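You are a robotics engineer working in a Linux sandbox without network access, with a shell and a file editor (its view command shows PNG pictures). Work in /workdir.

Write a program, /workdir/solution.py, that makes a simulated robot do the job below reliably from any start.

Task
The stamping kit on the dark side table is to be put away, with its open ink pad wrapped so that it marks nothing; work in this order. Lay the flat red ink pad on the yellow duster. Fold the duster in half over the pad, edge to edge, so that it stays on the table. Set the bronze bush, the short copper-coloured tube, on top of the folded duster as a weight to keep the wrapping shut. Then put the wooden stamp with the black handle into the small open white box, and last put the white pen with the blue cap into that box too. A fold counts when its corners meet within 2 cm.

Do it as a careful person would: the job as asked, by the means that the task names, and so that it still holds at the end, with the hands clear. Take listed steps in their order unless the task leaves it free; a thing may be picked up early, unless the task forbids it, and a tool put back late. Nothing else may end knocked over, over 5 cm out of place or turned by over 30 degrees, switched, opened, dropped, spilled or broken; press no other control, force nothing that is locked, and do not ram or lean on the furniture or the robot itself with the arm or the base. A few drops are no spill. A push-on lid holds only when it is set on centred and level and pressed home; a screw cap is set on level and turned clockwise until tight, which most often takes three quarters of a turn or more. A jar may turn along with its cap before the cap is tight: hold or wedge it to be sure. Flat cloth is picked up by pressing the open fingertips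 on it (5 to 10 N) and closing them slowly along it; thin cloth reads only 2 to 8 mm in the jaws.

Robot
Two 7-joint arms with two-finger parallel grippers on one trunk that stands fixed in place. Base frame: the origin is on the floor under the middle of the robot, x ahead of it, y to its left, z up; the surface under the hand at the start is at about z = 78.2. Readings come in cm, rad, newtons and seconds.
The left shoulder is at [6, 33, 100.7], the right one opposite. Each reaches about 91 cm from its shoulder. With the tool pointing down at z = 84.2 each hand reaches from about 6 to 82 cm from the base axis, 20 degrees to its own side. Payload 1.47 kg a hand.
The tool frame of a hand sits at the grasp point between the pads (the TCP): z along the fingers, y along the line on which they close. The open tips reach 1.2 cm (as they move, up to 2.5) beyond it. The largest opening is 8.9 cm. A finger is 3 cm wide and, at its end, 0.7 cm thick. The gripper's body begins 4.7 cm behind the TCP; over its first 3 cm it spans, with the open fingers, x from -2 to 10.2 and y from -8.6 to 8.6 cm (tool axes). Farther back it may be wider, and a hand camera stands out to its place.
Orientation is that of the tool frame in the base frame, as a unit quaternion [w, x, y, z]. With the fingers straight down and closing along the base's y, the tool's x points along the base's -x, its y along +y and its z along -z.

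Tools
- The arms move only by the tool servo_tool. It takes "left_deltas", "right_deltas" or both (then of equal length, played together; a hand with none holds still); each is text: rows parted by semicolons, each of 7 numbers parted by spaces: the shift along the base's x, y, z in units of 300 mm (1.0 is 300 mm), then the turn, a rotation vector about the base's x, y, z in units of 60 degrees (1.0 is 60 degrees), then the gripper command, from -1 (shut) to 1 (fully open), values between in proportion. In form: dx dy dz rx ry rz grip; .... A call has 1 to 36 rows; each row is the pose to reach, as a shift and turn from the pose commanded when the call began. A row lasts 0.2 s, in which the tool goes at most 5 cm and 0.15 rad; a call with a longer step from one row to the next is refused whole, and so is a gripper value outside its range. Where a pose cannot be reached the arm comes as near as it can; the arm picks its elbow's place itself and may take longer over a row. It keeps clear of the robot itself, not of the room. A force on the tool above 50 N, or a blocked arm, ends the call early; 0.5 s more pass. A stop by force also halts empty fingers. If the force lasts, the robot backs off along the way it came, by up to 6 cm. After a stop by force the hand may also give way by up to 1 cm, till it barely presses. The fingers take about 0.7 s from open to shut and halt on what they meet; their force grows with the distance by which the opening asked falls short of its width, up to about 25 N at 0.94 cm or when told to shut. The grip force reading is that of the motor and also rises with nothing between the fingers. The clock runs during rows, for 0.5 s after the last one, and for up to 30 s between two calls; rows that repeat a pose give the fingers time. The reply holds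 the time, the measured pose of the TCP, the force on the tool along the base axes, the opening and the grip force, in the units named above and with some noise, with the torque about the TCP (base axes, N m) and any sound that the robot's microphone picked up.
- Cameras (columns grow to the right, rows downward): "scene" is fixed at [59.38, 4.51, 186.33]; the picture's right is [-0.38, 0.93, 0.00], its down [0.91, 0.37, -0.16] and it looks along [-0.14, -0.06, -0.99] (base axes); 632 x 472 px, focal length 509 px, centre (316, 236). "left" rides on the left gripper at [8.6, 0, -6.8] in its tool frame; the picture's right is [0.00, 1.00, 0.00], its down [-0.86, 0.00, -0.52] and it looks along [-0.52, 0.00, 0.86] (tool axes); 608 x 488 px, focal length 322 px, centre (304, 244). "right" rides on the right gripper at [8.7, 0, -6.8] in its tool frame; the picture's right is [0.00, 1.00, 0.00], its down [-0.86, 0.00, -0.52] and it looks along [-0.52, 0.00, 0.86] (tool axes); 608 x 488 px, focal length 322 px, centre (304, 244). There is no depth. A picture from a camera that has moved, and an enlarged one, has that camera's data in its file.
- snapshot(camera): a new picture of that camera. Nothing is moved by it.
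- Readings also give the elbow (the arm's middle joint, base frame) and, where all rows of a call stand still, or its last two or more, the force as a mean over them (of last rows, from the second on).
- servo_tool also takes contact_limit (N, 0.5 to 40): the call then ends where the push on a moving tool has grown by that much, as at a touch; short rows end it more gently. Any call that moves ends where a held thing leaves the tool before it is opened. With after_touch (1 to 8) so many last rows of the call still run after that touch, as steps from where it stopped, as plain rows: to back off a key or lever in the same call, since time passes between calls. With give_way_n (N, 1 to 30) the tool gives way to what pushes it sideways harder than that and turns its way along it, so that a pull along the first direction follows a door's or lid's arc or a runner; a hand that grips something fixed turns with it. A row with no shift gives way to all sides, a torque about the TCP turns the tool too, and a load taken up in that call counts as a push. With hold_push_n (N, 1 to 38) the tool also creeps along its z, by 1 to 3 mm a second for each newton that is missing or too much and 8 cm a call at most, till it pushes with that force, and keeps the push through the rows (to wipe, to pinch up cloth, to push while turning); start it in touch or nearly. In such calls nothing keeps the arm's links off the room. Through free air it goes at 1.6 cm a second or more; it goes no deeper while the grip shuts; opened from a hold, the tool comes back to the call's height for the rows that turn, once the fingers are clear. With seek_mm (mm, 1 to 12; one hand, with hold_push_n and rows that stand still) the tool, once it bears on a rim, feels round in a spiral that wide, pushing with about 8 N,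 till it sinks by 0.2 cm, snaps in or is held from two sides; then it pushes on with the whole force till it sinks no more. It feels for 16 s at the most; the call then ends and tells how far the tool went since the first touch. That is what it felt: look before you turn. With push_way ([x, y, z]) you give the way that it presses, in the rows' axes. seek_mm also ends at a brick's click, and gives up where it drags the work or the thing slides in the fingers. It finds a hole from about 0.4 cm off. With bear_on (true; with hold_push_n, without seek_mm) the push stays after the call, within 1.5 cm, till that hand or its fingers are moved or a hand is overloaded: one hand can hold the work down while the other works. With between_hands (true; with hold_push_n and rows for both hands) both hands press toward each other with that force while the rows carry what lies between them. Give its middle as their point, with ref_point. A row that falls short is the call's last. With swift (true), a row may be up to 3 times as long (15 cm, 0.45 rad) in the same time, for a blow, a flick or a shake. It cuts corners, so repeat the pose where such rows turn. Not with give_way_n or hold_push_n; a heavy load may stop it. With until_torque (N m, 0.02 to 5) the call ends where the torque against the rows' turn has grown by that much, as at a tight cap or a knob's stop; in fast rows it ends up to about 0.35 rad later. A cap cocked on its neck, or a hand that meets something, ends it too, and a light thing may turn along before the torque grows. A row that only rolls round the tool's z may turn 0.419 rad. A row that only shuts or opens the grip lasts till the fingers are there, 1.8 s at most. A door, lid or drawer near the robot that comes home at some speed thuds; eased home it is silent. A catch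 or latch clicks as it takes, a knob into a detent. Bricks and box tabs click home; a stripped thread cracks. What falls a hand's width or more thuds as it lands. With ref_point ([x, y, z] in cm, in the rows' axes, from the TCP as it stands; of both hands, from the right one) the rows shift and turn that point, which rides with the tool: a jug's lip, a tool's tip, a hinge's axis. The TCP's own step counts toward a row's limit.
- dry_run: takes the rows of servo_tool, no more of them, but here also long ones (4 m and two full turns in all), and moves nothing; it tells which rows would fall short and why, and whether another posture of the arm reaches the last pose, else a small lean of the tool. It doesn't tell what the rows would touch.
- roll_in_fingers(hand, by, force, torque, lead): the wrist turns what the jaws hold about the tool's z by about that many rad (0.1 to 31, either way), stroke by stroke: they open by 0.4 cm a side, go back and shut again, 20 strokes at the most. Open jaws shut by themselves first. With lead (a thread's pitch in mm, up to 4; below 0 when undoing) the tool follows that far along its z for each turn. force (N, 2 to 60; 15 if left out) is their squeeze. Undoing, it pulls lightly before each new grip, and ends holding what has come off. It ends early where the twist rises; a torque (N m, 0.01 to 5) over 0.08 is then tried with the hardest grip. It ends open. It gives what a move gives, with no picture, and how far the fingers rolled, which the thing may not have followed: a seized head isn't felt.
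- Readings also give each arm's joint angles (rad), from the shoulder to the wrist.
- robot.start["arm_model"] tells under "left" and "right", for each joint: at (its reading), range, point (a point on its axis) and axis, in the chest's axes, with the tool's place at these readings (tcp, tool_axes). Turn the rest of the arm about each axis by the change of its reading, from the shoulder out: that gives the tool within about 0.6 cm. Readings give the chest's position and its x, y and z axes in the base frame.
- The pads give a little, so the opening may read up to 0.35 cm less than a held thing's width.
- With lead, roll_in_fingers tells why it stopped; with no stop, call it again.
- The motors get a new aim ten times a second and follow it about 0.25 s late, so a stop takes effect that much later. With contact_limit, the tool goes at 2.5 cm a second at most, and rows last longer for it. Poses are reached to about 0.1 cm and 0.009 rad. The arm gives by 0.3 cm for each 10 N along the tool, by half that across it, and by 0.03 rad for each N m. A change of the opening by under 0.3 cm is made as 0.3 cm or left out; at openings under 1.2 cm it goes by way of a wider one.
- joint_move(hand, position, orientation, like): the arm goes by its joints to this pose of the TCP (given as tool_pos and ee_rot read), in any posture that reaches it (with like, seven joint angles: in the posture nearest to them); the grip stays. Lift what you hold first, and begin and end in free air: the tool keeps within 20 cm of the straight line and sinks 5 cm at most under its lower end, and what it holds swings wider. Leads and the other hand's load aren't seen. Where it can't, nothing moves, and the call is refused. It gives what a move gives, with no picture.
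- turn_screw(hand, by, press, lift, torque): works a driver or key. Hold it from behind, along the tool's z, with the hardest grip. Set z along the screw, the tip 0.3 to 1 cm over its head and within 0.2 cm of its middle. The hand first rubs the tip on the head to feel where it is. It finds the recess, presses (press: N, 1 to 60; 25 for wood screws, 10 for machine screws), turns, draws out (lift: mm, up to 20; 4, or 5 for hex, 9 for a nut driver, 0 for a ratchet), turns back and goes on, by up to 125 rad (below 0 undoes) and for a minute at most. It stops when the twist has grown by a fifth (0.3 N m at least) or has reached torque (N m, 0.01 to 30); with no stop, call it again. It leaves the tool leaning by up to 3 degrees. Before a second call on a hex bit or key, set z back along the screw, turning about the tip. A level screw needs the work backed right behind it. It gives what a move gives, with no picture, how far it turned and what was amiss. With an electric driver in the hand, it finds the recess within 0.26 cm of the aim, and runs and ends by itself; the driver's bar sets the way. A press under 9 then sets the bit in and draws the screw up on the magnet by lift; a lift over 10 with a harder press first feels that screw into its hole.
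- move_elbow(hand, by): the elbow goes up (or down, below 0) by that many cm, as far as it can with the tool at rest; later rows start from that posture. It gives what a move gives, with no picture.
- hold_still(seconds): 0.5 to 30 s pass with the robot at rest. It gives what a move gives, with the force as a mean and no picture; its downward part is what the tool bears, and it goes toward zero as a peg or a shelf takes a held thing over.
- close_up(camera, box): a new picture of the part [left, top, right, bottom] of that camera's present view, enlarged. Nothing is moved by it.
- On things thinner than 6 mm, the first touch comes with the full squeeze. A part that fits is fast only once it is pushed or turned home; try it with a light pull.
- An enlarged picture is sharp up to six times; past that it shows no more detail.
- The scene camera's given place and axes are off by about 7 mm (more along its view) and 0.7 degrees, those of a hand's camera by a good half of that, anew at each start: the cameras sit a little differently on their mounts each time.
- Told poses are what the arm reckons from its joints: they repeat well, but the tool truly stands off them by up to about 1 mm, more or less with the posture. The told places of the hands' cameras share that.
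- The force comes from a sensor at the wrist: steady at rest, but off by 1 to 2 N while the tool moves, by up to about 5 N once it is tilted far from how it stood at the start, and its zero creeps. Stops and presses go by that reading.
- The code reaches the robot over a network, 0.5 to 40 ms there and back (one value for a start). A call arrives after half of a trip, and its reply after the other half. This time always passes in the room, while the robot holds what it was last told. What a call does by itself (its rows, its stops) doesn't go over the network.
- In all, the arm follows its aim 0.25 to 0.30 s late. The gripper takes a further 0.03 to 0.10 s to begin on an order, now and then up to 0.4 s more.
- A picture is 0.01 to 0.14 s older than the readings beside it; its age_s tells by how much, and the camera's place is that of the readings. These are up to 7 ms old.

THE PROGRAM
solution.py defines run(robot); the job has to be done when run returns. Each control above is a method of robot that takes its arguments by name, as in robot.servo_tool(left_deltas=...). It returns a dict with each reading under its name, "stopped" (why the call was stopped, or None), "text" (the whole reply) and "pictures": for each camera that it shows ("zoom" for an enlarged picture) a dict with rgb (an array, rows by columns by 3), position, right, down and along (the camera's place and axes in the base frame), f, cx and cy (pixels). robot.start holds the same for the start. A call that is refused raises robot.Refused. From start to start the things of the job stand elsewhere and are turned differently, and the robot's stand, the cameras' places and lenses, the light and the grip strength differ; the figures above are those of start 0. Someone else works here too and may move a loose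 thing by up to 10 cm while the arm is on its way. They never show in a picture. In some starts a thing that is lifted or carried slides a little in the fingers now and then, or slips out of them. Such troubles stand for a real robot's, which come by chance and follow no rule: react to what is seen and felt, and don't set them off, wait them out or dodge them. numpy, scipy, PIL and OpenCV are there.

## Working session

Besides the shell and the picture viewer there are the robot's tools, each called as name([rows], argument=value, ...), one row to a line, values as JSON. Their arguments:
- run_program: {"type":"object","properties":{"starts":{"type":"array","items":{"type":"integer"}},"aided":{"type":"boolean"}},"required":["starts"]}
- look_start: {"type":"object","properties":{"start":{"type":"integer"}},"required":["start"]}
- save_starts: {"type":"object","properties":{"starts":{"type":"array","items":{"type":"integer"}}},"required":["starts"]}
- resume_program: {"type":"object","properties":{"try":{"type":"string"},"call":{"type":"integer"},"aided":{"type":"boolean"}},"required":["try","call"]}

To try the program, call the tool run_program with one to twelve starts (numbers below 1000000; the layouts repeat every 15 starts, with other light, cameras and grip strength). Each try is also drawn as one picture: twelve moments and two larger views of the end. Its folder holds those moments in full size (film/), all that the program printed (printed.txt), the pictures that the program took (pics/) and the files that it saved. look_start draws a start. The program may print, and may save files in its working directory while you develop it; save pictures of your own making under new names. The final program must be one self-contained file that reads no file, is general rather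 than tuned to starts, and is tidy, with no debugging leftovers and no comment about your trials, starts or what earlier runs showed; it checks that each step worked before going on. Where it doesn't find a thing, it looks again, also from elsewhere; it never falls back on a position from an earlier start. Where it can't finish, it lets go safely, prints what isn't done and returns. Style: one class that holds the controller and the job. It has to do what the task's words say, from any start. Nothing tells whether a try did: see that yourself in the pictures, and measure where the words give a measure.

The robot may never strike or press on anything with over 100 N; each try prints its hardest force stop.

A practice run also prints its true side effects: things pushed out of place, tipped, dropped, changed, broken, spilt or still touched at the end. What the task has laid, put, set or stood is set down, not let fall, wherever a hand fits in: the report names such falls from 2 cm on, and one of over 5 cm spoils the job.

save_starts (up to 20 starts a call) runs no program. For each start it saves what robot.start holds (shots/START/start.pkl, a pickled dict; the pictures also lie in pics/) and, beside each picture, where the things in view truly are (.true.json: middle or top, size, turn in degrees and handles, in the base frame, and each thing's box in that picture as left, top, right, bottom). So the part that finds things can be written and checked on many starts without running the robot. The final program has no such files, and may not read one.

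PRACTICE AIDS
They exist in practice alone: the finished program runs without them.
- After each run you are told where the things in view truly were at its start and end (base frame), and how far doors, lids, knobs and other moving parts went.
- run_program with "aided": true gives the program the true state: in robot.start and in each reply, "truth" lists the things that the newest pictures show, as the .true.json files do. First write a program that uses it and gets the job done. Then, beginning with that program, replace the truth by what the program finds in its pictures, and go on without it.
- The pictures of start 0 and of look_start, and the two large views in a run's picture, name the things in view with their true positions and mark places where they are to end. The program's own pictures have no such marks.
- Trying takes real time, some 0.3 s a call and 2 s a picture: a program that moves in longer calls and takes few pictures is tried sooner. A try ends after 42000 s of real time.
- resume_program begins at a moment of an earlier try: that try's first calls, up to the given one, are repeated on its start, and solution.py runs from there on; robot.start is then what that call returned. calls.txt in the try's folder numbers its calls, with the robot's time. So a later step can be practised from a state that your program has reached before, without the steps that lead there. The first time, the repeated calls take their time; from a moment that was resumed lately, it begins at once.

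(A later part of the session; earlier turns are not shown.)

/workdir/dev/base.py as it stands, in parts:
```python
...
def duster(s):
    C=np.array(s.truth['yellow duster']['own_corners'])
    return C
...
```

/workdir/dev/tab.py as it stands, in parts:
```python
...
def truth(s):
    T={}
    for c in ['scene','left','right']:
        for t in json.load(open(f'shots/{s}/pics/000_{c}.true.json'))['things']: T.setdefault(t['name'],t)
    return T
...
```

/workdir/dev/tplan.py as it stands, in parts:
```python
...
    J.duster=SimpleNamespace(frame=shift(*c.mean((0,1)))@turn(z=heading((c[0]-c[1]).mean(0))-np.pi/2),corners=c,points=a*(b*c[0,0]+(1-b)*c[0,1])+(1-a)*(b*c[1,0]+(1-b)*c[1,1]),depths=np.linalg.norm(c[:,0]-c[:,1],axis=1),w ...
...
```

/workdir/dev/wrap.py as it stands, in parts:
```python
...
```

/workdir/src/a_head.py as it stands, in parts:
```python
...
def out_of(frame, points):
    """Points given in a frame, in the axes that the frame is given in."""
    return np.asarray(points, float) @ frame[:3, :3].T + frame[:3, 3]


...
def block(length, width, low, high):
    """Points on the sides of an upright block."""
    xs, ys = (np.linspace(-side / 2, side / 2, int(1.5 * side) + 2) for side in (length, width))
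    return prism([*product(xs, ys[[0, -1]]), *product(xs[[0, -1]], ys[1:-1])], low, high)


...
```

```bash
                return "draw the duster within reach", lambda: self.slide_duster(site.shift)
            if not self.pad_laid():
                return "lay the pad on the duster", lambda: self.transfer("pad", self.pad_targets)
            return "fold the duster", self.fold_duster
        if not self.weighted():
            return "set the bush on the duster", lambda: self.transfer("bush", self.bush_targets)
        if not self.boxed("stamp"):
            return "put the stamp into the box", lambda: self.transfer("stamp", self.stamp_targets)
        if not self.boxed("pen"):
            return "put the pen into the box", lambda: self.transfer("pen", self.pen_targets)
        return None

    def run(self):
        self.get_bearings()
        tries = Counter()
        while max(tries.values(), default=0) < MOST_TRIES:
            title = "look at the table"
            try:
                self.survey()
                step = self.next_step()
                if step is None:
                    print("The job is done.")
                    return
                title, action = step
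                action()
            except (RuntimeError, self.robot.Refused) as trouble:
                print(f"Trying to {title}: {trouble}")
                self.free_hands()
            tries[title] += 1
        print("Not done:", title)


def run(robot):
    StampKitJob(robot).run()
E
python3 - <<'E'
p='src/a_head.py'; s=open(p).read()
s=s.replace('from itertools','from collections import Counter\nfrom itertools').replace('from scipy.spatial.transform','from scipy.spatial import cKDTree\nfrom scipy.spatial.transform')
s=s.replace('''ROLL_MARGIN = 0.15                         # kept from the ends of the last joint
''','''ROLL_MARGIN = 0.15                         # kept from the ends of the last joint
SWING = 11.0                               # the room that a hand needs to turn round
# A finger's half width and thickness, from a distance behind its tip on.
FINGER_SHAPE = (1.5, 0.7, 0.0), (1.5, 1.3, 2.2), (1.8, 2.4, 4.6), (1.8, 3.4, 5.4), (2.0, 4.8, 6.1)

MOST_ROWS = 36
BRISK, CAREFUL, GENTLE = 4.0, 2.5, 0.4     # the longest shift in a row
TURN_STEP = 0.12                           # the longest turn in a row
TOUCH = 2.5                                # the rise in force, in N, that counts as a touch
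HOVER = 13.0                               # the TCP's height at which a hand passes over all things
LIFTS = 2.0, 3.5, 5.0, 6.5, 8.5, 10.0, 12.0
OVER_BOX = 9.5
GRASP_DEPTH = 0.7                          # how far the fingertips go past a thing's waist
LET_GO = 1.2                               # how much wider than a thing the jaws open to leave it


def tip_length(opening):
    """How far the fingertips reach beyond the TCP."""
    return np.interp(opening, [0, 3, 5, 7, WIDE_OPEN], [2.45, 2.45, 2.23, 1.83, 1.2])

''')
s=s.replace("waist=0.7, width=7.0)","waist=0.7, width=7.0, wide=WIDE_OPEN, holds=[0], rounded=False)")
s=s.replace("waist=1.5, width=4.4)","waist=1.5, width=4.4, wide=6.6, holds=[0], rounded=False)")
s=s.replace("waist=5.8, width=2.9)","waist=5.6, width=2.9, wide=5.2, holds=[0], rounded=True)")
s=s.replace("waist=0.45, width=1.0)","waist=0.45, width=1.0, wide=2.8, holds=[0, -1.5, 1.5], rounded=True)")
s=s.replace('''GOOD_MATCH = 0.5
''','''WALL_FITTINGS = 3.0                        # how far things stand out from the wall behind it
GOOD_MATCH, SURE_MATCH = 0.42, 0.6
MOST_TRIES = 4

# ------------------------------------------------------------------------------------ the fold

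FAR, NEAR = 1, -1
PAD_FROM_MIDDLE = 5.2
WRAPPED_HEIGHT = 1.6
BITE = 2.7                                 # how far from the far edge the inner finger presses
PINCH_INSET = 1.6                          # and how far from the side edge
PINCH_OPENING = BITE + 0.8
ARC = 0.42                                 # the height of the corners' way, to its length
LANDING, LANDING_HEIGHT = 1.6, 0.8         # where the fingertips let go, from the near edge
RELEASE_OPENING = 2.5
''')
open(p,'w').write(s)
p='src/e_plan.py'; s=open(p).read()
s=s.replace("for yaw in (0, np.pi)]\n\n    def bush_t","for yaw in (np.pi / 2, -np.pi / 2)]\n\n    def bush_t")
open(p,'w').write(s)
p='src/c_see.py'; s=open(p).read()
s=s.replace('''            fingers = self.hand_blocks(self.opening(view.camera))[:4]
            for corners, side in product(self.corners(fingers), (1, -1)):
                outline = self.pixels(view, out_of(self.tool(view.camera), corners * [1, side, 1]))
''','''            fingers = self.hand_blocks(self.opening(view.camera))[:2 * len(FINGER_SHAPE)]
            for corners in self.corners(fingers):
                outline = self.pixels(view, out_of(self.tool(view.camera), corners))
''')
s=s.replace('''        """Fits a rectangle to the dark brown top; its frame's x points away from the robot."""''','''        """Fits a rectangle to the dark brown top, and gives a bare spot in easy reach."""''')
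s=s.replace('''        self.table_half = (high - low)[:2] / 2 + step
''','''        self.table_half = (high - low)[:2] / 2 + step
        room = cv2.distanceTransform(brown, cv2.DIST_L2, 3)
        handy = self.on_table(grid, 5) & (np.linalg.norm(grid[..., :2] - [42, 0], axis=2) < 19)
        return grid[handy][room[handy].argmax()]
''')
a=s.index('        frames = [shift(*anchor)'); b=s.index('        spots = grid[size')
s=s[:a]+'''        frames = [shift(*anchor) @ turn(z=angle) @ shift(*-anchor) @ frame for angle in turns]
        scores = []
        for turned in frames:
            template = self.template(view, name, turned, anchor, step, size)
            weights = np.abs(template).sum(2)
            shown = cv2.matchTemplate(clear, weights / max(weights.sum(), 1e-6), cv2.TM_CCORR)
            scores.append(cv2.matchTemplate(seen, template, cv2.TM_CCORR) / np.maximum(shown, 0.6))
        scores = np.array(scores)
'''+s[b:]
s=s.replace('''        for span, step, spread in ((1.6, 0.2, 1.0), (0.4, 0.08, 0.33)):
            turns = np.linspace(-spread, spread, 5) * self.turn_step(name)
''','''        turns_show = THINGS[name].period or abs(frame[2, 2]) < 0.7
        for span, step, spread in ((1.6, 0.2, 1.0), (0.4, 0.08, 0.33)):
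            turns = np.linspace(-spread, spread, 5) * self.turn_step(name) if turns_show else [0]
''')
s=s.replace('''                if name != "box" and self.in_box(rough[:3, 3]):
                    rough = shift(z=BOX_FLOOR) @ rough
''','''                rough = shift(z=self.floor_under(name, rough[:3, 3]) - self.top) @ rough
''')
s+='''
    def floor_under(self, name, spot):
        """The height of what a thing would stand on at a spot."""
        if name != "box" and self.in_box(spot):
            return self.top + BOX_FLOOR
        if name != "box" and self.doubled() and np.all(np.abs(into(self.duster.frame, spot)[:2]) < 4):
            return self.top + WRAPPED_HEIGHT
        return self.top
'''
open(p,'w').write(s)
E
cat > dev/wrap.py <<'E'


# ---- development logging (never part of the final file)
import builtins, time, pickle, traceback
np.set_printoptions(precision=2, suppress=True, linewidth=200)
def print(*a): builtins.print(*a, file=open('log.txt', 'a'))
TN = {'pad': 'red ink pad', 'bush': 'bronze bush', 'stamp': 'paid stamp', 'pen': 'ballpoint pen', 'box': 'small white box'}
class Spy:
    def __init__(s, r):
        s.r = r; s.start = r.start; s.Refused = r.Refused; s.truth = {}; s.n = 0; s.note(r.start); s.pics = []; s.job = None
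    def note(s, rep):
        for t in rep.get('truth') or []: s.truth[t['name']] = t
    def __getattr__(s, k):
        def f(**kw):
            rep = getattr(s.r, k)(**kw); s.note(rep); s.n += 1; J = s.job
            if k in ('snapshot', 'close_up'):
                p = dict(list(rep['pictures'].values())[0]); p['rgb'] = cv2.imencode('.png', p['rgb'])[1]
                pickle.dump(dict(n=s.n, cam=kw['camera'], pic=p, truth=dict(s.truth), job={a: ({x: y for x, y in b.items() if x not in ('pictures', 'truth')} if a == 'state' else b) for a, b in vars(J).items() if a != 'robot'}), open('data.pkl', 'ab'))
            elif k == 'servo_tool':
                for h in HANDS:
                    if h + '_deltas' in kw: print('      .', s.n, rep['time_s'], h[0], np.array(rep[h + '_tool_pos']) - [0, 0, J.top], 'w', rep[h + '_grip_width'], 'F', rep[h + '_contact_force'], 'el', rep[h + '_elbow'], 'q7', rep[h + '_joint angles'][6], (rep['stopped'] or '')[-40:])
            return rep
        return f
class Dev(StampKitJob):
    def err(s, n, F):
        t = s.robot.truth.get(TN[n])
        if not t: return ''
        c = out_of(F, (s.points_of(n).min(0) + s.points_of(n).max(0)) / 2)
        return f"err {c - t['centre']} {0 if n == 'bush' else (np.degrees(heading(F[:3, 0])) - t['yaw'] + (90 if n == 'box' else 0) + 90) % 180 - 90:.0f} tilt {t.get('tilt')}{' TIPPED' if abs(F[2, 2]) < .7 else ''}"
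    def refine(s, v, n, F):
        r = super().refine(v, n, F)
        if not getattr(s, 'quiet', 0): print('    refine', s.robot.n, v.camera, n, f'{r[0]:.2f}', s.err(n, r[1]))
        return r
    def search(s, v, n, *a):
        s.quiet = 1; r = super().search(v, n, *a); s.quiet = 0
        print('    search', s.robot.n, v.camera, n, f'{r[0]:.2f}', s.err(n, r[1])); return r
    def cloth(s, tag):
        d = s.robot.truth.get('yellow duster')
        if d:
            C = np.array(d['own_corners']); print('  CLOTH', tag, 'L', C[0] - C[1], 'R', C[3] - C[2], 'gap %.2f %.2f' % (np.linalg.norm(C[0] - C[1]), np.linalg.norm(C[3] - C[2])), 'top', round(d['top_z'] - s.top, 1))
    def find_duster(s, v):
        r = super().find_duster(v); d = s.duster
        if r: print('  duster', d.frame[:2, 3], 'depths', d.depths, 'widths', d.widths, 'area', round(d.area)); s.cloth('seen')
        return r
    def corner_seen(s, h, v, end, e):
        r = super().corner_seen(h, v, end, e); d = s.robot.truth.get('yellow duster')
        if d:
            C = np.array(d['own_corners'])[{('left', 1): 0, ('left', -1): 1, ('right', -1): 2, ('right', 1): 3}[h, end]]
            print('  corner', h, end, 'before', (e - C)[:2], 'now', (r - C)[:2])
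        return r
    def get_bearings(s):
        super().get_bearings(); t = s.robot.truth.get('side table top')
        if t:
            D = np.linalg.inv(shift(*t['top']) @ turn(z=np.radians(t['yaw'] + 180))) @ s.table
            print('TOP err %.2f' % (s.top - t['top'][2]), D[:2, 3] - s.table_half, D[:2, 3] + s.table_half)
    def next_step(s):
        t = time.process_time(); r = super().next_step(); print('STEP', s.robot.n, s.state['time_s'], r and r[0], 'cpu %.1f' % (time.process_time() - t)); return r
    def plan_grasp(s, n, T):
        t = time.process_time(); r = super().plan_grasp(n, T); print('  grasp', r and (r[0], s.pose_of(*r)), 'cpu %.1f' % (time.process_time() - t)); return r
    def let_go(s):
        t = s.robot.truth.get(TN[s.load.name], {}); print('  let go', s.load.name, s.pose(s.load.hand), 'foot', round(t.get('foot_top_z', [0])[0] - s.top, 2), 'tilt', t.get('tilt')); super().let_go()
    def slide_duster(s, by):
        print('  slide', by); super().slide_duster(by)
def run(robot):
    spy = Spy(robot); spy.job = Dev(spy)
    try: spy.job.run()
    except Exception: print(traceback.format_exc())
E
cat > dev/build.sh <<'E'
#!/bin/bash
# build.sh [dev [extra.py]] : final file, or with the logging wrapper
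cd /workdir; cat src/[a-f]_*.py > /tmp/core.py
if [ "$1" = dev ]; then cat /tmp/core.py dev/wrap.py $2 > solution.py; else cp /tmp/core.py solution.py; fi
python3 -m py_compile solution.py && wc -l solution.py
E
chmod +x dev/build.sh; dev/build.sh dev
cat > dev/tplan.py <<'E'
import sys,time,pickle; sys.path[:0]=['dev','/tmp']
from core import *
from tab import truth
np.set_printoptions(precision=2,suppress=True,linewidth=200)
N={'pad':'red ink pad','bush':'bronze bush','stamp':'paid stamp','pen':'ballpoint pen','box':'small white box'}
def set_duster(J,C):
    c=np.array([[C[0],C[1]],[C[3],C[2]]],float); c[...,2]=J.top
    a,b=np.meshgrid(np.linspace(0,1,50),np.linspace(0,1,50)); a=a.reshape(-1,1); b=b.reshape(-1,1)
    J.duster=SimpleNamespace(frame=shift(*c.mean((0,1)))@turn(z=heading((c[0]-c[1]).mean(0))-np.pi/2),corners=c,points=a*(b*c[0,0]+(1-b)*c[0,1])+(1-a)*(b*c[1,0]+(1-b)*c[1,1]),depths=np.linalg.norm(c[:,0]-c[:,1],axis=1),widths=np.linalg.norm(c[0]-c[1],axis=1))
def make(s):
    T=truth(s); J=StampKitJob(SimpleNamespace(start=pickle.load(open(f'shots/{s}/start.pkl','rb')))); t=T['side table top']; J.top=t['top'][2]
    J.table=shift(*t['top'])@turn(z=np.radians(t['yaw']+180))@shift(-3,-1); J.table_half=np.array([26.7,40.3])
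    for n in N: t=T[N[n]]; J.places[n]=shift(*t['centre'][:2],J.top)@turn(z=np.radians(t['yaw']+(90 if n=='box' else 0)))
    t=T['picking list']; J.paper=out_of(shift(*t['centre'])@turn(z=np.radians(t['yaw'])),J.grid([0,0,0],np.array(t['size'][:2])/2-.5,.5).reshape(-1,3))
    set_duster(J,T['yellow duster']['own_corners']); return J
def do(J,n,T,out):
    t=time.time(); p=J.plan_grasp(n,T)
    if p is None: out.append(f'{n}: NONE({len(T)}) {time.time()-t:.0f}s'); return False
    g=np.linalg.inv(p[1])@J.places[n]; c,F=J.best_target(p[0],n,g,T); P=J.pose_of(p[0],F@np.linalg.inv(g))
    out.append(f"{n}:{p[0][0]} c{c:.1f} l{np.linalg.norm(P[4:]):.2f}"+(f" z{F[2,3]-J.top:.1f}" if n=='pen' else '')+f" {time.time()-t:.1f}s"); J.places[n]=F; return True
def sim(J):
    out=[]; t=time.time()
    try: S=J.plan_site()
    except RuntimeError as e: return ['NONE '+str(e)]
    out.append(f'{S.shift[:2]} {S.in_way} {time.time()-t:.1f}s')
    for n in S.in_way: do(J,n,J.free_spots(n,S.swept,J.places[n][:3,3]),out)
    c=J.duster.corners+S.shift; set_duster(J,[c[0,0],c[0,1],c[1,1],c[1,0]])
    S=J.plan_site()
    if S.in_way or S.shift.any(): out.append(f'AGAIN {S.shift} {S.in_way}')
    do(J,'pad',J.pad_targets(),out); set_duster(J,[c[0].mean(0),c[0,1],c[1,1],c[1].mean(0)])
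    for n in ('bush','stamp','pen'): do(J,n,getattr(J,n+'_targets')(),out)
    return out
if __name__=='__main__':
    for s in list(range(15))+[22,23,25,40]: print(s,' | '.join(sim(make(s))))
E
python3 dev/tplan.py
```

```text
1197 solution.pyTraceback (most recent call last):
  File "/workdir/dev/tplan.py", line 34, in <module>
    for s in list(range(15))+[22,23,25,40]: print(s,' | '.join(sim(make(s))))
                                                                   ~~~~^^^
  File "/workdir/dev/tplan.py", line 14, in make
    t=T['picking list']; J.paper=out_of(shift(*t['centre'])@turn(z=np.radians(t['yaw'])),J.grid([0,0,0],np.array(t['size'][:2])/2-.5,.5).reshape(-1,3))
                                                                              ~^^^^^^^
KeyError: 'yaw'
```

```bash
cd /workdir && python3 -c "
import sys; sys.path.insert(0,'dev')
from tab import truth
print(truth(0)['picking list']); print(truth(0)['yellow duster'])"
```

```text
{'name': 'picking list', 'centre': [58.8, 20.1, 78.2], 'corners': [[49.3, 11.6, 78.2], [70.1, 14.0, 78.2], [68.4, 28.7, 78.2], [47.5, 26.3, 78.2]], 'top_z': 78.2, 'own_corners': [[47.5, 26.3, 78.2], [49.3, 11.6, 78.2], [70.1, 14.0, 78.2], [68.4, 28.7, 78.2]], 'lies_open': 1.0, 'box': [343, 291, 436, 409]}
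{'name': 'yellow duster', 'centre': [50.9, -5.2, 78.2], 'corners': [[61.9, -16.0, 78.3], [62.2, 6.0, 78.3], [40.4, 6.3, 78.3], [40.1, -15.7, 78.3]], 'top_z': 78.4, 'own_corners': [[62.2, 6.0, 78.3], [40.4, 6.3, 78.3], [40.1, -15.7, 78.3], [61.9, -16.0, 78.3]], 'lies_open': 1.0, 'box': [226, 205, 360, 338]}
```

```bash
cd /workdir && python3 - <<'E'
p='dev/tplan.py'; s=open(p).read()
a=s.index("    t=T['picking list']"); b=s.index("    set_duster(J,T[")
s=s[:a]+"    set_duster(J,T['picking list']['own_corners']); J.paper=J.duster.points\n"+s[b:]
open(p,'w').write(s)
E
python3 dev/tplan.py
```

```text
Traceback (most recent call last):
  File "/workdir/dev/tplan.py", line 34, in <module>
    for s in list(range(15))+[22,23,25,40]: print(s,' | '.join(sim(make(s))))
                                                               ~~~^^^^^^^^^
  File "/workdir/dev/tplan.py", line 30, in sim
    do(J,'pad',J.pad_targets(),out); set_duster(J,[c[0].mean(0),c[0,1],c[1,1],c[1].mean(0)])
    ~~^^^^^^^^^^^^^^^^^^^^^^^^^^^^^
  File "/workdir/dev/tplan.py", line 17, in do
    t=time.time(); p=J.plan_grasp(n,T)
                     ~~~~~~~~~~~~^^^^^
  File "/tmp/core.py", line 772, in plan_grasp
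    if cost + GOOD_ENOUGH >= least:
              ^^^^^^^^^^^
NameError: name 'GOOD_ENOUGH' is not defined
```

```bash
cd /workdir && sed -i 's/if cost + GOOD_ENOUGH >= least:/if cost >= least:/' src/e_plan.py && dev/build.sh dev && timeout 550 python3 dev/tplan.py
```

```text
1197 solution.py
0 [0. 0.] [] 0.0s | pad:l c0.3 l0.00 0.0s | bush:r c0.7 l0.00 0.1s | stamp:r c2.8 l0.00 0.4s | pen:r c5.5 l0.00 z1.5 1.7sTraceback (most recent call last):
  File "/workdir/dev/tplan.py", line 34, in <module>
    for s in list(range(15))+[22,23,25,40]: print(s,' | '.join(sim(make(s))))
                                                                   ~~~~^^^
  File "/workdir/dev/tplan.py", line 14, in make
    set_duster(J,T['picking list']['own_corners']); J.paper=J.duster.points
                 ~^^^^^^^^^^^^^^^^
KeyError: 'picking list'
```

```bash
cd /workdir && python3 - <<'E'
import sys; sys.path.insert(0,'dev')
from tab import truth
print([s for s in range(30) if 'picking list' not in truth(s)])
p='dev/tplan.py'; s=open(p).read()
a=s.index("    set_duster(J,T['picking"); b=s.index("    set_duster(J,T['yellow")
s=s[:a]+"    J.paper=out_of(J.table,block(21,15,0,0)+[14,29,0])\n    if 'picking list' in T: set_duster(J,T['picking list']['own_corners']); J.paper=J.duster.points\n"+s[b:]
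open(p,'w').write(s)
E
timeout 550 python3 dev/tplan.py
```

```text
[1, 7, 10, 14, 16, 18, 19, 20, 22, 25, 26]
0 [0. 0.] [] 0.0s | pad:l c0.3 l0.00 0.0s | bush:r c0.7 l0.00 0.1s | stamp:r c2.8 l0.00 0.3s | pen:r c5.5 l0.00 z1.5 1.6s
1 [0. 0.] [] 0.0s | pad:l c0.3 l0.00 0.0s | bush:r c0.7 l0.00 0.1s | stamp:r c2.8 l0.00 0.2s | pen:r c5.5 l0.00 z1.5 2.0s
2 [0. 0.] [] 0.0s | pad:l c0.3 l0.00 0.0s | bush:r c0.7 l0.00 0.2s | stamp:r c2.8 l0.00 0.3s | pen:r c8.2 l0.00 z2.0 2.5s
3 [0. 0.] [] 0.0s | pad:l c0.3 l0.00 0.0s | bush:r c0.7 l0.00 0.2s | stamp:r c2.8 l0.00 0.4s | pen:r c5.5 l0.00 z1.5 1.9s
4 [-4.61  1.13] [] 0.1s | pad:l c0.3 l0.00 0.0s | bush:r c0.7 l0.00 0.1s | stamp:r c2.8 l0.00 0.2s | pen:r c7.6 l0.15 z2.0 1.4s
5 [0. 0.] [] 0.0s | pad:l c0.3 l0.00 0.0s | bush:r c0.7 l0.00 0.1s | stamp:r c2.8 l0.00 0.4s | pen:r c6.0 l0.00 z1.5 2.0s
6 [-1.58  2.96] [] 0.1s | pad:l c0.3 l0.00 0.0s | bush:r c0.7 l0.00 0.1s | stamp:r c2.8 l0.00 0.3s | pen:r c5.5 l0.00 z1.5 1.8s
7 [-5.93 -1.74] ['pen'] 0.5s | pen:r c2.9 l0.00 z0.0 0.1s | pad:l c0.3 l0.00 0.0s | bush:r c0.7 l0.00 0.2s | stamp:r c2.8 l0.00 0.1s | pen:r c8.7 l0.30 z2.0 0.9s
8 [-1.5   0.06] [] 0.0s | pad:l c0.3 l0.00 0.0s | bush:r c0.7 l0.00 0.3s | stamp:r c2.8 l0.00 0.4s | pen:r c6.2 l0.00 z1.5 2.2s
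9 [0. 0.] [] 0.0s | pad:l c0.3 l0.00 0.0s | bush:r c0.7 l0.00 0.2s | stamp:r c2.8 l0.00 0.2s | pen:r c5.5 l0.00 z1.5 2.0s
10 [-11.21   7.37] ['pen'] 0.7s | pen:r c2.6 l0.00 z0.0 0.1s | pad:l c0.3 l0.00 0.0s | bush:r c0.7 l0.00 0.2s | stamp:r c5.9 l0.30 0.5s | pen:r c4.8 l0.30 z0.4 0.5s
11 [0. 0.] ['bush'] 0.3s | bush:r c1.1 l0.00 0.1s | pad:l c0.3 l0.00 0.0s | bush:r c0.7 l0.00 0.2s | stamp:r c2.8 l0.00 0.4s | pen:r c6.3 l0.00 z1.5 2.0s
12 [0. 0.] [] 0.0s | pad:l c0.3 l0.00 0.0s | bush:r c0.7 l0.00 0.2s | stamp:r c3.0 l0.00 0.3s | pen:r c11.3 l0.15 z4.0 2.8s
13 [0. 0.] [] 0.0s | pad:l c0.3 l0.00 0.0s | bush:r c0.7 l0.00 0.1s | stamp:r c2.8 l0.00 0.5s | pen:r c8.0 l0.00 z2.0 2.4s
14 [0. 0.] [] 0.0s | pad:l c0.3 l0.00 0.0s | bush:r c0.7 l0.00 0.2s | stamp:r c2.8 l0.00 0.4s | pen:r c5.5 l0.00 z1.5 1.9s
22 [0. 0.] [] 0.0s | pad:l c0.3 l0.00 0.0s | bush:r c0.7 l0.00 0.2s | stamp:r c2.8 l0.00 0.2s | pen:r c6.3 l0.00 z1.5 1.5s
23 [-5.94  1.72] ['bush'] 0.5s | bush:r c1.5 l0.00 0.2s | pad:l c0.3 l0.00 0.0s | bush:r c0.7 l0.00 0.3s | stamp:r c2.8 l0.00 0.3s | pen:r c6.9 l0.15 z1.5 1.7s
25 [-11.21   7.37] ['pen'] 0.7s | pen:r c2.6 l0.00 z0.0 0.1s | pad:l c0.3 l0.00 0.0s | bush:r c0.7 l0.00 0.2s | stamp:r c5.9 l0.30 0.6s | pen:r c4.8 l0.30 z0.4 0.5s
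40 [-11.21   7.37] ['pen'] 0.7s | pen:r c2.6 l0.00 z0.0 0.1s | pad:l c0.3 l0.00 0.0s | bush:r c0.7 l0.00 0.2s | stamp:r c5.9 l0.30 0.6s | pen:r c4.8 l0.30 z0.4 0.5s
```

run_program(starts=[0,4,7,10,12,24], aided=true)

```text
start 0: the program ran to its end; ended at 151 s after 67 calls; force stops 0; side effects: none; picture: runs/008_start0/film.png
truly, at the start (base frame, cm): red ink pad middle [41.1, 20.6, 78.8], turned -96.0 degrees; yellow duster middle [50.9, -5.2, 78.2], its own corners [[62.2, 6.0, 78.3], [40.4, 6.3, 78.3], [40.1, -15.7, 78.3], [61.9, -16.0, 78.3]], 100% lying open; side table top top [48.1, -5.0, 78.2], turned -179.0 degrees; bronze bush middle [29.1, -38.4, 79.7], turned -84.0 degrees; paid stamp middle [38.9, -37.4, 82.1], turned 82.0 degrees; small white box middle [53.4, -29.1, 81.7], turned 66.0 degrees; ballpoint pen middle [36.9, -8.8, 78.6], turned -99.0 degrees; picking list middle [58.8, 20.1, 78.2], its own corners [[47.5, 26.3, 78.2], [49.3, 11.6, 78.2], [70.1, 14.0, 78.2], [68.4, 28.7, 78.2]], 100% lying open; mini oven flex middle [71.0, -44.5, 109.4]
truly, at the end (base frame, cm): red ink pad middle [46.1, -4.7, 78.9], turned -92.0 degrees; yellow duster middle [50.9, -5.2, 78.2], its own corners [[62.2, 6.0, 78.3], [40.4, 6.3, 78.3], [40.1, -15.7, 78.3], [61.9, -16.0, 78.3]], 100% lying open; side table top top [48.1, -5.0, 78.2], turned -179.0 degrees; bronze bush middle [29.1, -38.4, 79.7], turned -84.0 degrees; paid stamp middle [38.9, -37.4, 82.1], turned 82.0 degrees; small white box middle [53.4, -29.1, 81.7], turned 66.0 degrees; ballpoint pen middle [36.9, -8.8, 78.6], turned -99.0 degrees; picking list middle [58.8, 20.1, 78.2], its own corners [[47.5, 26.3, 78.2], [49.3, 11.6, 78.2], [70.1, 14.0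, 78.2], [68.4, 28.7, 78.2]], 100% lying open

start 4: the program ran to its end; ended at 145 s after 68 calls; force stops 0; side effects: none; picture: runs/008_start4/film.png
truly, at the start (base frame, cm): red ink pad middle [36.2, 31.9, 78.5], turned 24.0 degrees; yellow duster middle [60.3, 5.3, 78.0], its own corners [[70.5, 17.6, 78.0], [48.8, 15.7, 78.0], [50.6, -6.2, 78.0], [72.3, -4.3, 78.0]], 100% lying open; side table top top [57.5, 5.3, 77.9], turned -174.0 degrees; bronze bush middle [54.0, -28.6, 79.4], turned 27.0 degrees; paid stamp middle [61.7, -24.0, 81.8], turned 63.0 degrees; small white box middle [73.7, -11.9, 81.4], turned 88.0 degrees; ballpoint pen middle [44.8, 24.4, 78.3], turned 11.0 degrees; picking list middle [65.7, 31.3, 77.9], its own corners [[53.8, 36.3, 77.9], [57.0, 21.8, 77.9], [77.5, 26.3, 77.9], [74.3, 40.8, 77.9]], 100% lying open
truly, at the end (base frame, cm): red ink pad middle [52.2, 6.3, 78.6], turned 95.0 degrees; yellow duster middle [57.2, 6.6, 77.9], its own corners [[67.4, 18.8, 78.0], [45.7, 17.0, 78.0], [47.4, -5.0, 78.0], [69.1, -3.1, 78.0]], 100% lying open; side table top top [57.5, 5.3, 77.9], turned -174.0 degrees; bronze bush middle [54.0, -28.6, 79.4], turned 27.0 degrees; paid stamp middle [61.7, -24.0, 81.8], turned 63.0 degrees; small white box middle [73.7, -11.9, 81.4], turned 88.0 degrees; ballpoint pen middle [44.8, 24.4, 78.3], turned 11.0 degrees; picking list middle [65.7, 31.3, 77.9], its own corners [[53.8, 36.3, 77.9], [57.0, 21.8, 77.9], [77.5, 26.3, 77.9], [74.3, 40.8, 77.9]], 100% lying open; full water bottle middle [42.7, 4.0, 52.9], turned -100.0 degrees; full water bottle middle [41.3, 15.5, 52.9], turned -84.0 degrees
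truly, parts that move: microwave door turns from 0 (shut) to 100 (open) degrees: 0 at the start, 0 to 0 on the way, 0 at the end

start 7: the program ran to its end; ended at 184 s after 92 calls; force stops 0; side effects: none; picture: runs/008_start7/film.png
truly, at the start (base frame, cm): red ink pad middle [43.6, 14.2, 78.6], turned -34.0 degrees; yellow duster middle [66.1, -2.7, 78.0], its own corners [[76.8, 9.2, 78.0], [55.0, 8.2, 78.0], [55.9, -13.8, 78.0], [77.7, -12.8, 78.0]], 100% lying open; side table top top [63.3, -2.6, 77.9], turned -176.0 degrees; bronze bush middle [47.6, -22.3, 79.4], turned 47.0 degrees; paid stamp middle [54.7, -36.7, 81.8], turned -170.0 degrees; small white box middle [77.4, -27.4, 81.4], turned 35.0 degrees; ballpoint pen middle [44.0, -12.9, 78.4], turned 27.0 degrees
truly, at the end (base frame, cm): red ink pad middle [55.0, -2.8, 78.7], turned 92.0 degrees; yellow duster middle [60.1, -2.9, 78.0], its own corners [[70.8, 8.9, 78.0], [49.0, 7.9, 78.0], [49.9, -14.0, 78.0], [71.6, -13.1, 78.0]], 100% lying open; side table top top [63.3, -2.6, 77.9], turned -176.0 degrees; bronze bush middle [47.6, -22.3, 79.4], turned 47.0 degrees; paid stamp middle [54.7, -36.7, 81.8], turned -170.0 degrees; small white box middle [77.4, -27.4, 81.4], turned 35.0 degrees; ballpoint pen middle [56.3, -24.8, 78.4], turned 27.0 degrees; picking list middle [72.6, 23.1, 77.9], its own corners [[60.9, 28.5, 78.0], [63.5, 14.0, 77.9], [84.2, 17.6, 77.9], [81.6, 32.2, 77.9]], 100% lying open
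truly, parts that move: microwave door turns from 0 (shut) to 100 (open) degrees: 0 at the start, 0 to 0 on the way, 0 at the end

start 10: the program ran to its end; ended at 190 s after 92 calls; force stops 0; side effects: none; picture: runs/008_start10/film.png
truly, at the start (base frame, cm): red ink pad middle [51.7, 25.5, 79.4], turned -101.0 degrees; yellow duster middle [71.7, -4.8, 78.8], its own corners [[84.1, 5.3, 78.8], [62.4, 7.7, 78.9], [59.8, -14.2, 78.8], [81.5, -16.6, 78.9]], 100% lying open; side table top top [68.9, -4.3, 78.8], turned 175.0 degrees; bronze bush middle [58.0, -23.7, 80.2], turned -162.0 degrees; paid stamp middle [48.1, -35.4, 82.6], turned 169.0 degrees; small white box middle [79.8, -34.2, 82.2], turned -2.0 degrees; ballpoint pen middle [52.4, -5.1, 79.2], turned -117.0 degrees
truly, at the end (base frame, cm): red ink pad middle [53.2, -2.4, 79.5], turned 84.0 degrees; yellow duster middle [58.3, -3.3, 78.8], its own corners [[70.6, 6.7, 78.8], [49.0, 9.2, 78.9], [46.4, -12.6, 78.8], [68.0, -15.1, 78.9]], 100% lying open; side table top top [68.9, -4.3, 78.8], turned 175.0 degrees; bronze bush middle [58.0, -23.7, 80.2], turned -162.0 degrees; paid stamp middle [48.1, -35.4, 82.6], turned 169.0 degrees; small white box middle [79.8, -34.2, 82.2], turned -2.0 degrees; ballpoint pen middle [59.0, 17.0, 79.2], turned -162.0 degrees; picking list middle [82.0, 19.6, 78.8], its own corners [[71.4, 26.8, 78.8], [71.7, 12.0, 78.8], [92.7, 12.4, 78.8], [92.4, 27.2, 78.8]], 100% lying open

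start 12: the program ran to its end; ended at 155 s after 80 calls; force stops 0; side effects: none; picture: runs/008_start12/film.png
truly, at the start (base frame, cm): red ink pad middle [42.0, 22.2, 79.6], turned -151.0 degrees; yellow duster middle [56.2, -0.3, 79.0], its own corners [[66.3, 12.1, 79.0], [44.6, 10.0, 79.0], [46.5, -11.9, 79.0], [68.2, -9.9, 79.0]], 100% lying open; side table top top [53.4, -0.4, 78.9], turned -173.0 degrees; bronze bush middle [36.7, -13.4, 80.4], turned 173.0 degrees; paid stamp middle [39.2, -32.6, 82.8], turned -172.0 degrees; small white box middle [71.4, -27.2, 82.4], turned -27.0 degrees; ballpoint pen middle [43.0, -15.3, 79.4], turned 106.0 degrees; picking list middle [61.4, 25.7, 78.9], its own corners [[49.5, 30.6, 79.0], [52.8, 16.2, 78.9], [73.2, 20.8, 78.9], [70.0, 35.2, 78.9]], 100% lying open; office light switch middle [68.0, 54.7, 116.5], turned to 50.0 degrees (shut 0.0, open 50.0)
truly, at the end (base frame, cm): red ink pad middle [51.1, -0.2, 79.7], turned -85.0 degrees; yellow duster middle [56.2, -0.3, 79.0], its own corners [[66.2, 12.1, 79.0], [44.5, 10.1, 79.0], [46.4, -11.8, 79.0], [68.1, -9.8, 79.0]], 100% lying open; side table top top [53.4, -0.4, 78.9], turned -173.0 degrees; bronze bush middle [36.7, -13.4, 80.4], turned 173.0 degrees; paid stamp middle [39.2, -32.6, 82.8], turned -172.0 degrees; small white box middle [71.4, -27.2, 82.4], turned -27.0 degrees; ballpoint pen middle [43.0, -15.3, 79.4], turned 106.0 degrees; picking list middle [61.4, 25.7, 78.9], its own corners [[49.5, 30.6, 79.0], [52.8, 16.2, 78.9], [73.2, 20.8, 78.9], [70.0, 35.2, 78.9]], 100% lying open; office light switch middle [68.0, 54.7, 116.5], turned to 50.0 degrees (shut 0.0, open 50.0)
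truly, parts that move: office light switch turns from 0 (shut) to 50 (open) degrees: 50 at the start, 50 to 50 on the way, 50 at the end

start 24: the program ran to its end; ended at 130 s after 63 calls; force stops 0; side effects: none; picture: runs/008_start24/film.png
truly, at the start (base frame, cm): red ink pad middle [28.4, 19.7, 79.2], turned -86.0 degrees; yellow duster middle [52.4, -3.8, 78.6], its own corners [[62.9, 8.2, 78.6], [41.2, 7.0, 78.7], [42.3, -15.0, 78.6], [64.1, -13.8, 78.7]], 100% lying open; side table top top [49.6, -3.8, 78.6], turned -175.0 degrees; bronze bush middle [36.7, -16.7, 80.1], turned 164.0 degrees; paid stamp middle [33.1, -37.7, 82.5], turned -35.0 degrees; small white box middle [52.6, -27.1, 82.1], turned 70.0 degrees; ballpoint pen middle [28.9, 3.4, 79.0], turned 35.0 degrees; picking list middle [58.6, 22.0, 78.6], its own corners [[46.9, 27.3, 78.6], [49.6, 12.8, 78.6], [70.2, 16.7, 78.6], [67.5, 31.2, 78.6]], 100% lying open
truly, at the end (base frame, cm): red ink pad middle [47.3, -3.7, 79.3], turned 93.0 degrees; yellow duster middle [52.4, -3.8, 78.6], its own corners [[62.9, 8.2, 78.6], [41.2, 6.9, 78.7], [42.3, -15.0, 78.6], [64.1, -13.8, 78.7]], 100% lying open; side table top top [49.6, -3.8, 78.6], turned -175.0 degrees; bronze bush middle [36.7, -16.7, 80.1], turned 164.0 degrees; paid stamp middle [33.1, -37.7, 82.5], turned -35.0 degrees; small white box middle [52.6, -27.1, 82.1], turned 70.0 degrees; ballpoint pen middle [28.9, 3.4, 79.0], turned 35.0 degrees; picking list middle [58.6, 22.0, 78.6], its own corners [[46.9, 27.3, 78.6], [49.6, 12.8, 78.6], [70.2, 16.7, 78.6], [67.5, 31.2, 78.6]], 100% lying open
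```

```bash
cd /workdir && head -75 runs/008_start0/log.txt | cut -c1-190; grep -h -E "TOP|Trying|Not done|Error" runs/008_start*/log.txt | sort | uniq -c
```

```text
      . 1 2.6 l [36.   17.04 21.99] w 8.88 F [0.2, 0.0, 0.1] el [-0.41, 38.88, 129.18] q7 -1.543 
      . 1 2.6 r [ 35.95 -17.04  22.03] w 8.88 F [0.0, 0.0, 0.1] el [1.4, -41.9, 128.69] q7 -1.431 
      . 4 6.1 l [42.01 15.   14.01] w 8.88 F [-0.3, 0.2, -0.1] el [6.19, 32.7, 130.51] q7 -0.087 
      . 4 6.1 r [ 42.05 -14.92  13.98] w 8.88 F [-0.1, -0.1, 0.0] el [6.81, -33.7, 130.4] q7 -0.051 
      . 7 11.4 l [28.99 51.02 27.82] w 8.88 F [0.0, 0.1, 0.3] el [-12.01, 42.19, 122.61] q7 -1.773 
      . 7 11.4 r [ 23.01 -14.05  27.8 ] w 8.88 F [0.0, -0.1, 0.1] el [2.72, -50.78, 124.31] q7 -2.037 
      . 9 16.1 l [29.43 13.92 12.94] w 2.0 F [-0.2, 0.0, 0.2] el [-1.9, 38.8, 128.8] q7 -0.902 
      . 10 21.8 l [29.57 14.03  3.71] w 2.0 F [-0.1, 0.2, 0.5] el [3.71, 34.48, 130.31] q7 -0.906 
      . 11 23.1 l [29.59 13.99  3.02] w 1.96 F [-0.6, 0.3, 1.3] el [4.41, 33.99, 130.41] q7 -0.904 row's line, as far along as the tool got
TOP err 0.04 [-30.11 -41.44] [23.71 40.06]
      . 12 27.3 l [28.96 51.03 27.73] w 2.0 F [0.1, -0.1, 0.1] el [-12.01, 42.01, 122.7] q7 -1.777 
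  duster [51.   -4.91] depths [21.96 21.84] widths [22.21 22.21] area 500
  CLOTH seen L [21.8 -0.3  0. ] R [21.8 -0.3  0. ] gap 21.80 21.80 top 0.2
    search 13 scene box 0.86 err [-0.17 -0.03  0.04] -0 tilt 0
    search 13 scene bush 0.74 err [-0.31  0.03  0.04] 0 tilt 0
    search 13 scene stamp 0.68 err [-0.29 -0.03 -0.01] -0 tilt 0
    search 13 scene pen 0.90 err [-0.21 -0.07  0.12] 1 tilt 0
    search 13 scene pad 0.69 err [-0.01  0.05  0.09] 0 tilt 0
STEP 13 27.3 lay the pad on the duster cpu 0.0
  grasp ('left', array([41.09, 20.65, 80.22,  4.61,  0.  ,  0.  ])) cpu 0.0
      . 14 40.5 l [41.08 20.58 12.98] w 8.84 F [0.0, -0.1, 0.0] el [2.6, 30.2, 130.1] q7 1.686 
    refine 15 left pad 0.77 err [-0.01  0.13  0.09] 0 tilt 0
      . 16 42.2 l [41.07 20.81  6.  ] w 8.88 F [-0.2, 0.4, 0.0] el [7.12, 30.7, 130.41] q7 1.724 
      . 17 45.2 l [41.09 20.74  2.02] w 8.88 F [-0.3, 0.0, 0.4] el [10.69, 31.21, 130.01] q7 1.801 
    refine 18 left pad 0.68 err [0.07 0.13 0.09] 0 tilt 0
      . 19 47.2 l [41.11 20.74  2.01] w 7.0 F [-0.6, 0.3, 0.5] el [10.8, 31.19, 129.99] q7 1.792 
    refine 20 scene box 0.84 err [-0.17 -0.03  0.04] -0 tilt 0
    refine 20 scene bush 0.72 err [-0.31  0.03  0.04] 0 tilt 0
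    refine 20 scene stamp 0.69 err [-0.29 -0.03 -0.01] -0 tilt 0
    refine 20 scene pen 0.90 err [-0.21 -0.07  0.12] 1 tilt 0
      . 21 54.2 l [45.86 -4.84  4.05] w 7.0 F [0.1, 0.2, -1.1] el [25.19, 28.0, 122.9] q7 -0.485 
    refine 23 left pad 0.64 err [-0.12  0.14  0.03] 1 tilt 0
    refine 23 scene box 0.85 err [-0.17 -0.03  0.04] -0 tilt 0
    refine 23 scene bush 0.72 err [-0.31  0.03  0.04] 0 tilt 0
    refine 23 scene stamp 0.67 err [-0.29 -0.03 -0.01] -0 tilt 0
    refine 23 scene pen 0.48 err [-0.45 -0.07  0.12] 3 tilt 0
    search 23 scene pen 0.48 err [-0.45 -0.13  0.12] 3 tilt 0
      . 24 57.1 l [45.8  -4.98  4.22] w 7.0 F [0.2, -0.3, -0.7] el [25.19, 28.0, 122.9] q7 -0.51 
      . 25 59.2 l [45.85 -5.12  2.1 ] w 7.0 F [-0.3, 0.4, 0.6] el [26.0, 27.41, 122.09] q7 -0.482 row's line, as far along as the tool got
  let go pad [45.85 -5.12 80.34  1.52  0.    0.01] foot -0.04 tilt 0
      . 26 60.4 l [45.85 -5.12  2.11] w 8.16 F [-0.2, 0.4, -0.1] el [26.0, 27.41, 122.09] q7 -0.482 
      . 27 62.4 l [45.78 -5.1  12.99] w 8.16 F [-0.3, -0.1, 0.0] el [21.9, 28.6, 125.4] q7 -0.588 
      . 28 67.0 l [29.02 51.   27.73] w 8.16 F [-0.4, 0.0, 0.5] el [-5.78, 26.7, 127.3] q7 -2.243 
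  duster [50.94 -4.97] depths [22.08 21.72] widths [22.22 21.97] area 429
  CLOTH seen L [21.8 -0.3  0. ] R [21.8 -0.3  0. ] gap 21.80 21.80 top 0.2
    refine 29 scene box 0.86 err [-0.17 -0.03  0.04] -0 tilt 0
    refine 29 scene bush 0.74 err [-0.31  0.03  0.04] 0 tilt 0
    refine 29 scene stamp 0.69 err [-0.29 -0.03 -0.01] -0 tilt 0
    refine 29 scene pen 0.90 err [-0.25 -0.07  0.12] 1 tilt 0
    refine 29 scene pad 0.68 err [-0.1   0.12  0.14] 0 tilt 0
STEP 29 67.0 lay the pad on the duster cpu 0.0
  grasp ('right', array([45.8 , -4.88, 80.22, -4.76,  0.  ,  0.  ])) cpu 0.0
      . 30 75.3 r [42.42 -6.25 15.2 ] w 8.88 F [0.4, 0.1, 0.0] el [9.7, -30.19, 130.1] q7 1.545 
      . 31 77.5 r [45.76 -4.82 13.02] w 8.88 F [-0.2, -0.2, -0.1] el [13.2, -28.2, 129.19] q7 2.246 
    refine 32 right pad 0.73 err [-0.1  -0.16  0.14] 0 tilt 0
      . 33 79.2 r [45.79 -5.25  5.96] w 8.88 F [0.2, -0.1, 0.2] el [15.6, -26.69, 128.2] q7 2.239 
      . 34 82.0 r [45.8  -5.06  1.99] w 8.88 F [-0.1, -0.1, -0.1] el [17.51, -25.41, 127.09] q7 2.258 
    refine 35 right pad 0.57 err [-0.1  -0.16  0.14] 0 tilt 0
    search 35 right pad 0.68 err [-0.1  -0.08 -0.01] -0 tilt 0
Trying to lay the pad on the duster: the pad is no longer where it was
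      . 36 83.7 r [45.8  -5.06  2.01] w 8.88 F [-0.1, -0.1, -0.1] el [17.51, -25.41, 127.09] q7 2.258 
      . 37 85.5 l [29.02 51.01 27.73] w 8.16 F [-0.1, -0.2, 0.0] el [-5.78, 26.7, 127.3] q7 -2.243 
      . 37 85.5 r [45.74 -5.11 13.05] w 8.88 F [0.0, -0.1, 0.0] el [12.98, -28.32, 129.2] q7 2.244 
      . 38 93.3 r [ 26.48 -12.68  25.49] w 8.88 F [0.1, 0.1, -0.1] el [0.29, -46.5, 126.6] q7 -1.491 
      . 39 95.5 r [ 22.98 -14.03  27.73] w 8.88 F [-0.2, 0.0, -0.1] el [2.09, -50.8, 124.21] q7 -2.049 
  duster [50.97 -4.91] depths [21.96 21.72] widths [22.22 22.21] area 429
  CLOTH seen L [21.8 -0.3  0. ] R [21.8 -0.3  0. ] gap 21.80 21.80 top 0.2
    refine 40 scene box 0.85 err [-0.17 -0.03  0.04] -0 tilt 0
    refine 40 scene bush 0.74 err [-0.31  0.03  0.04] 0 tilt 0
    refine 40 scene stamp 0.68 err [-0.29 -0.03 -0.01] -0 tilt 0
    refine 40 scene pen 0.90 err [-0.25 -0.07  0.12] 1 tilt 0
    refine 40 scene pad 0.68 err [-0.1   0.12 -0.01] -0 tilt 0
STEP 40 95.5 lay the pad on the duster cpu 0.0
  grasp ('right', array([45.8 , -4.88, 80.22, -4.77,  0.  ,  0.  ])) cpu 0.0
      . 41 103.8 r [42.38 -6.17 15.22] w 8.88 F [0.0, -0.1, -0.1] el [9.49, -30.29, 130.12] q7 1.555 
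      6 Not done: lay the pad on the duster
      1 TOP err 0.04 [-29.28 -40.98] [24.12 39.84]
      1 TOP err 0.04 [-29.37 -41.2 ] [24.01 39.54]
      1 TOP err 0.04 [-30.11 -41.44] [23.71 40.06]
      1 TOP err 0.05 [-29.44 -40.99] [24.19 39.99]
      1 TOP err 0.08 [-29.29 -41.04] [23.84 39.57]
      1 TOP err 0.09 [-29.3  -40.84] [23.7  39.76]
      1 Trying to lay the pad on the duster: stopped in row 28 (right hand): the held thing left the tool; the commanded pose is now the measured one
      7 Trying to lay the pad on the duster: the pad is no longer where it was
```

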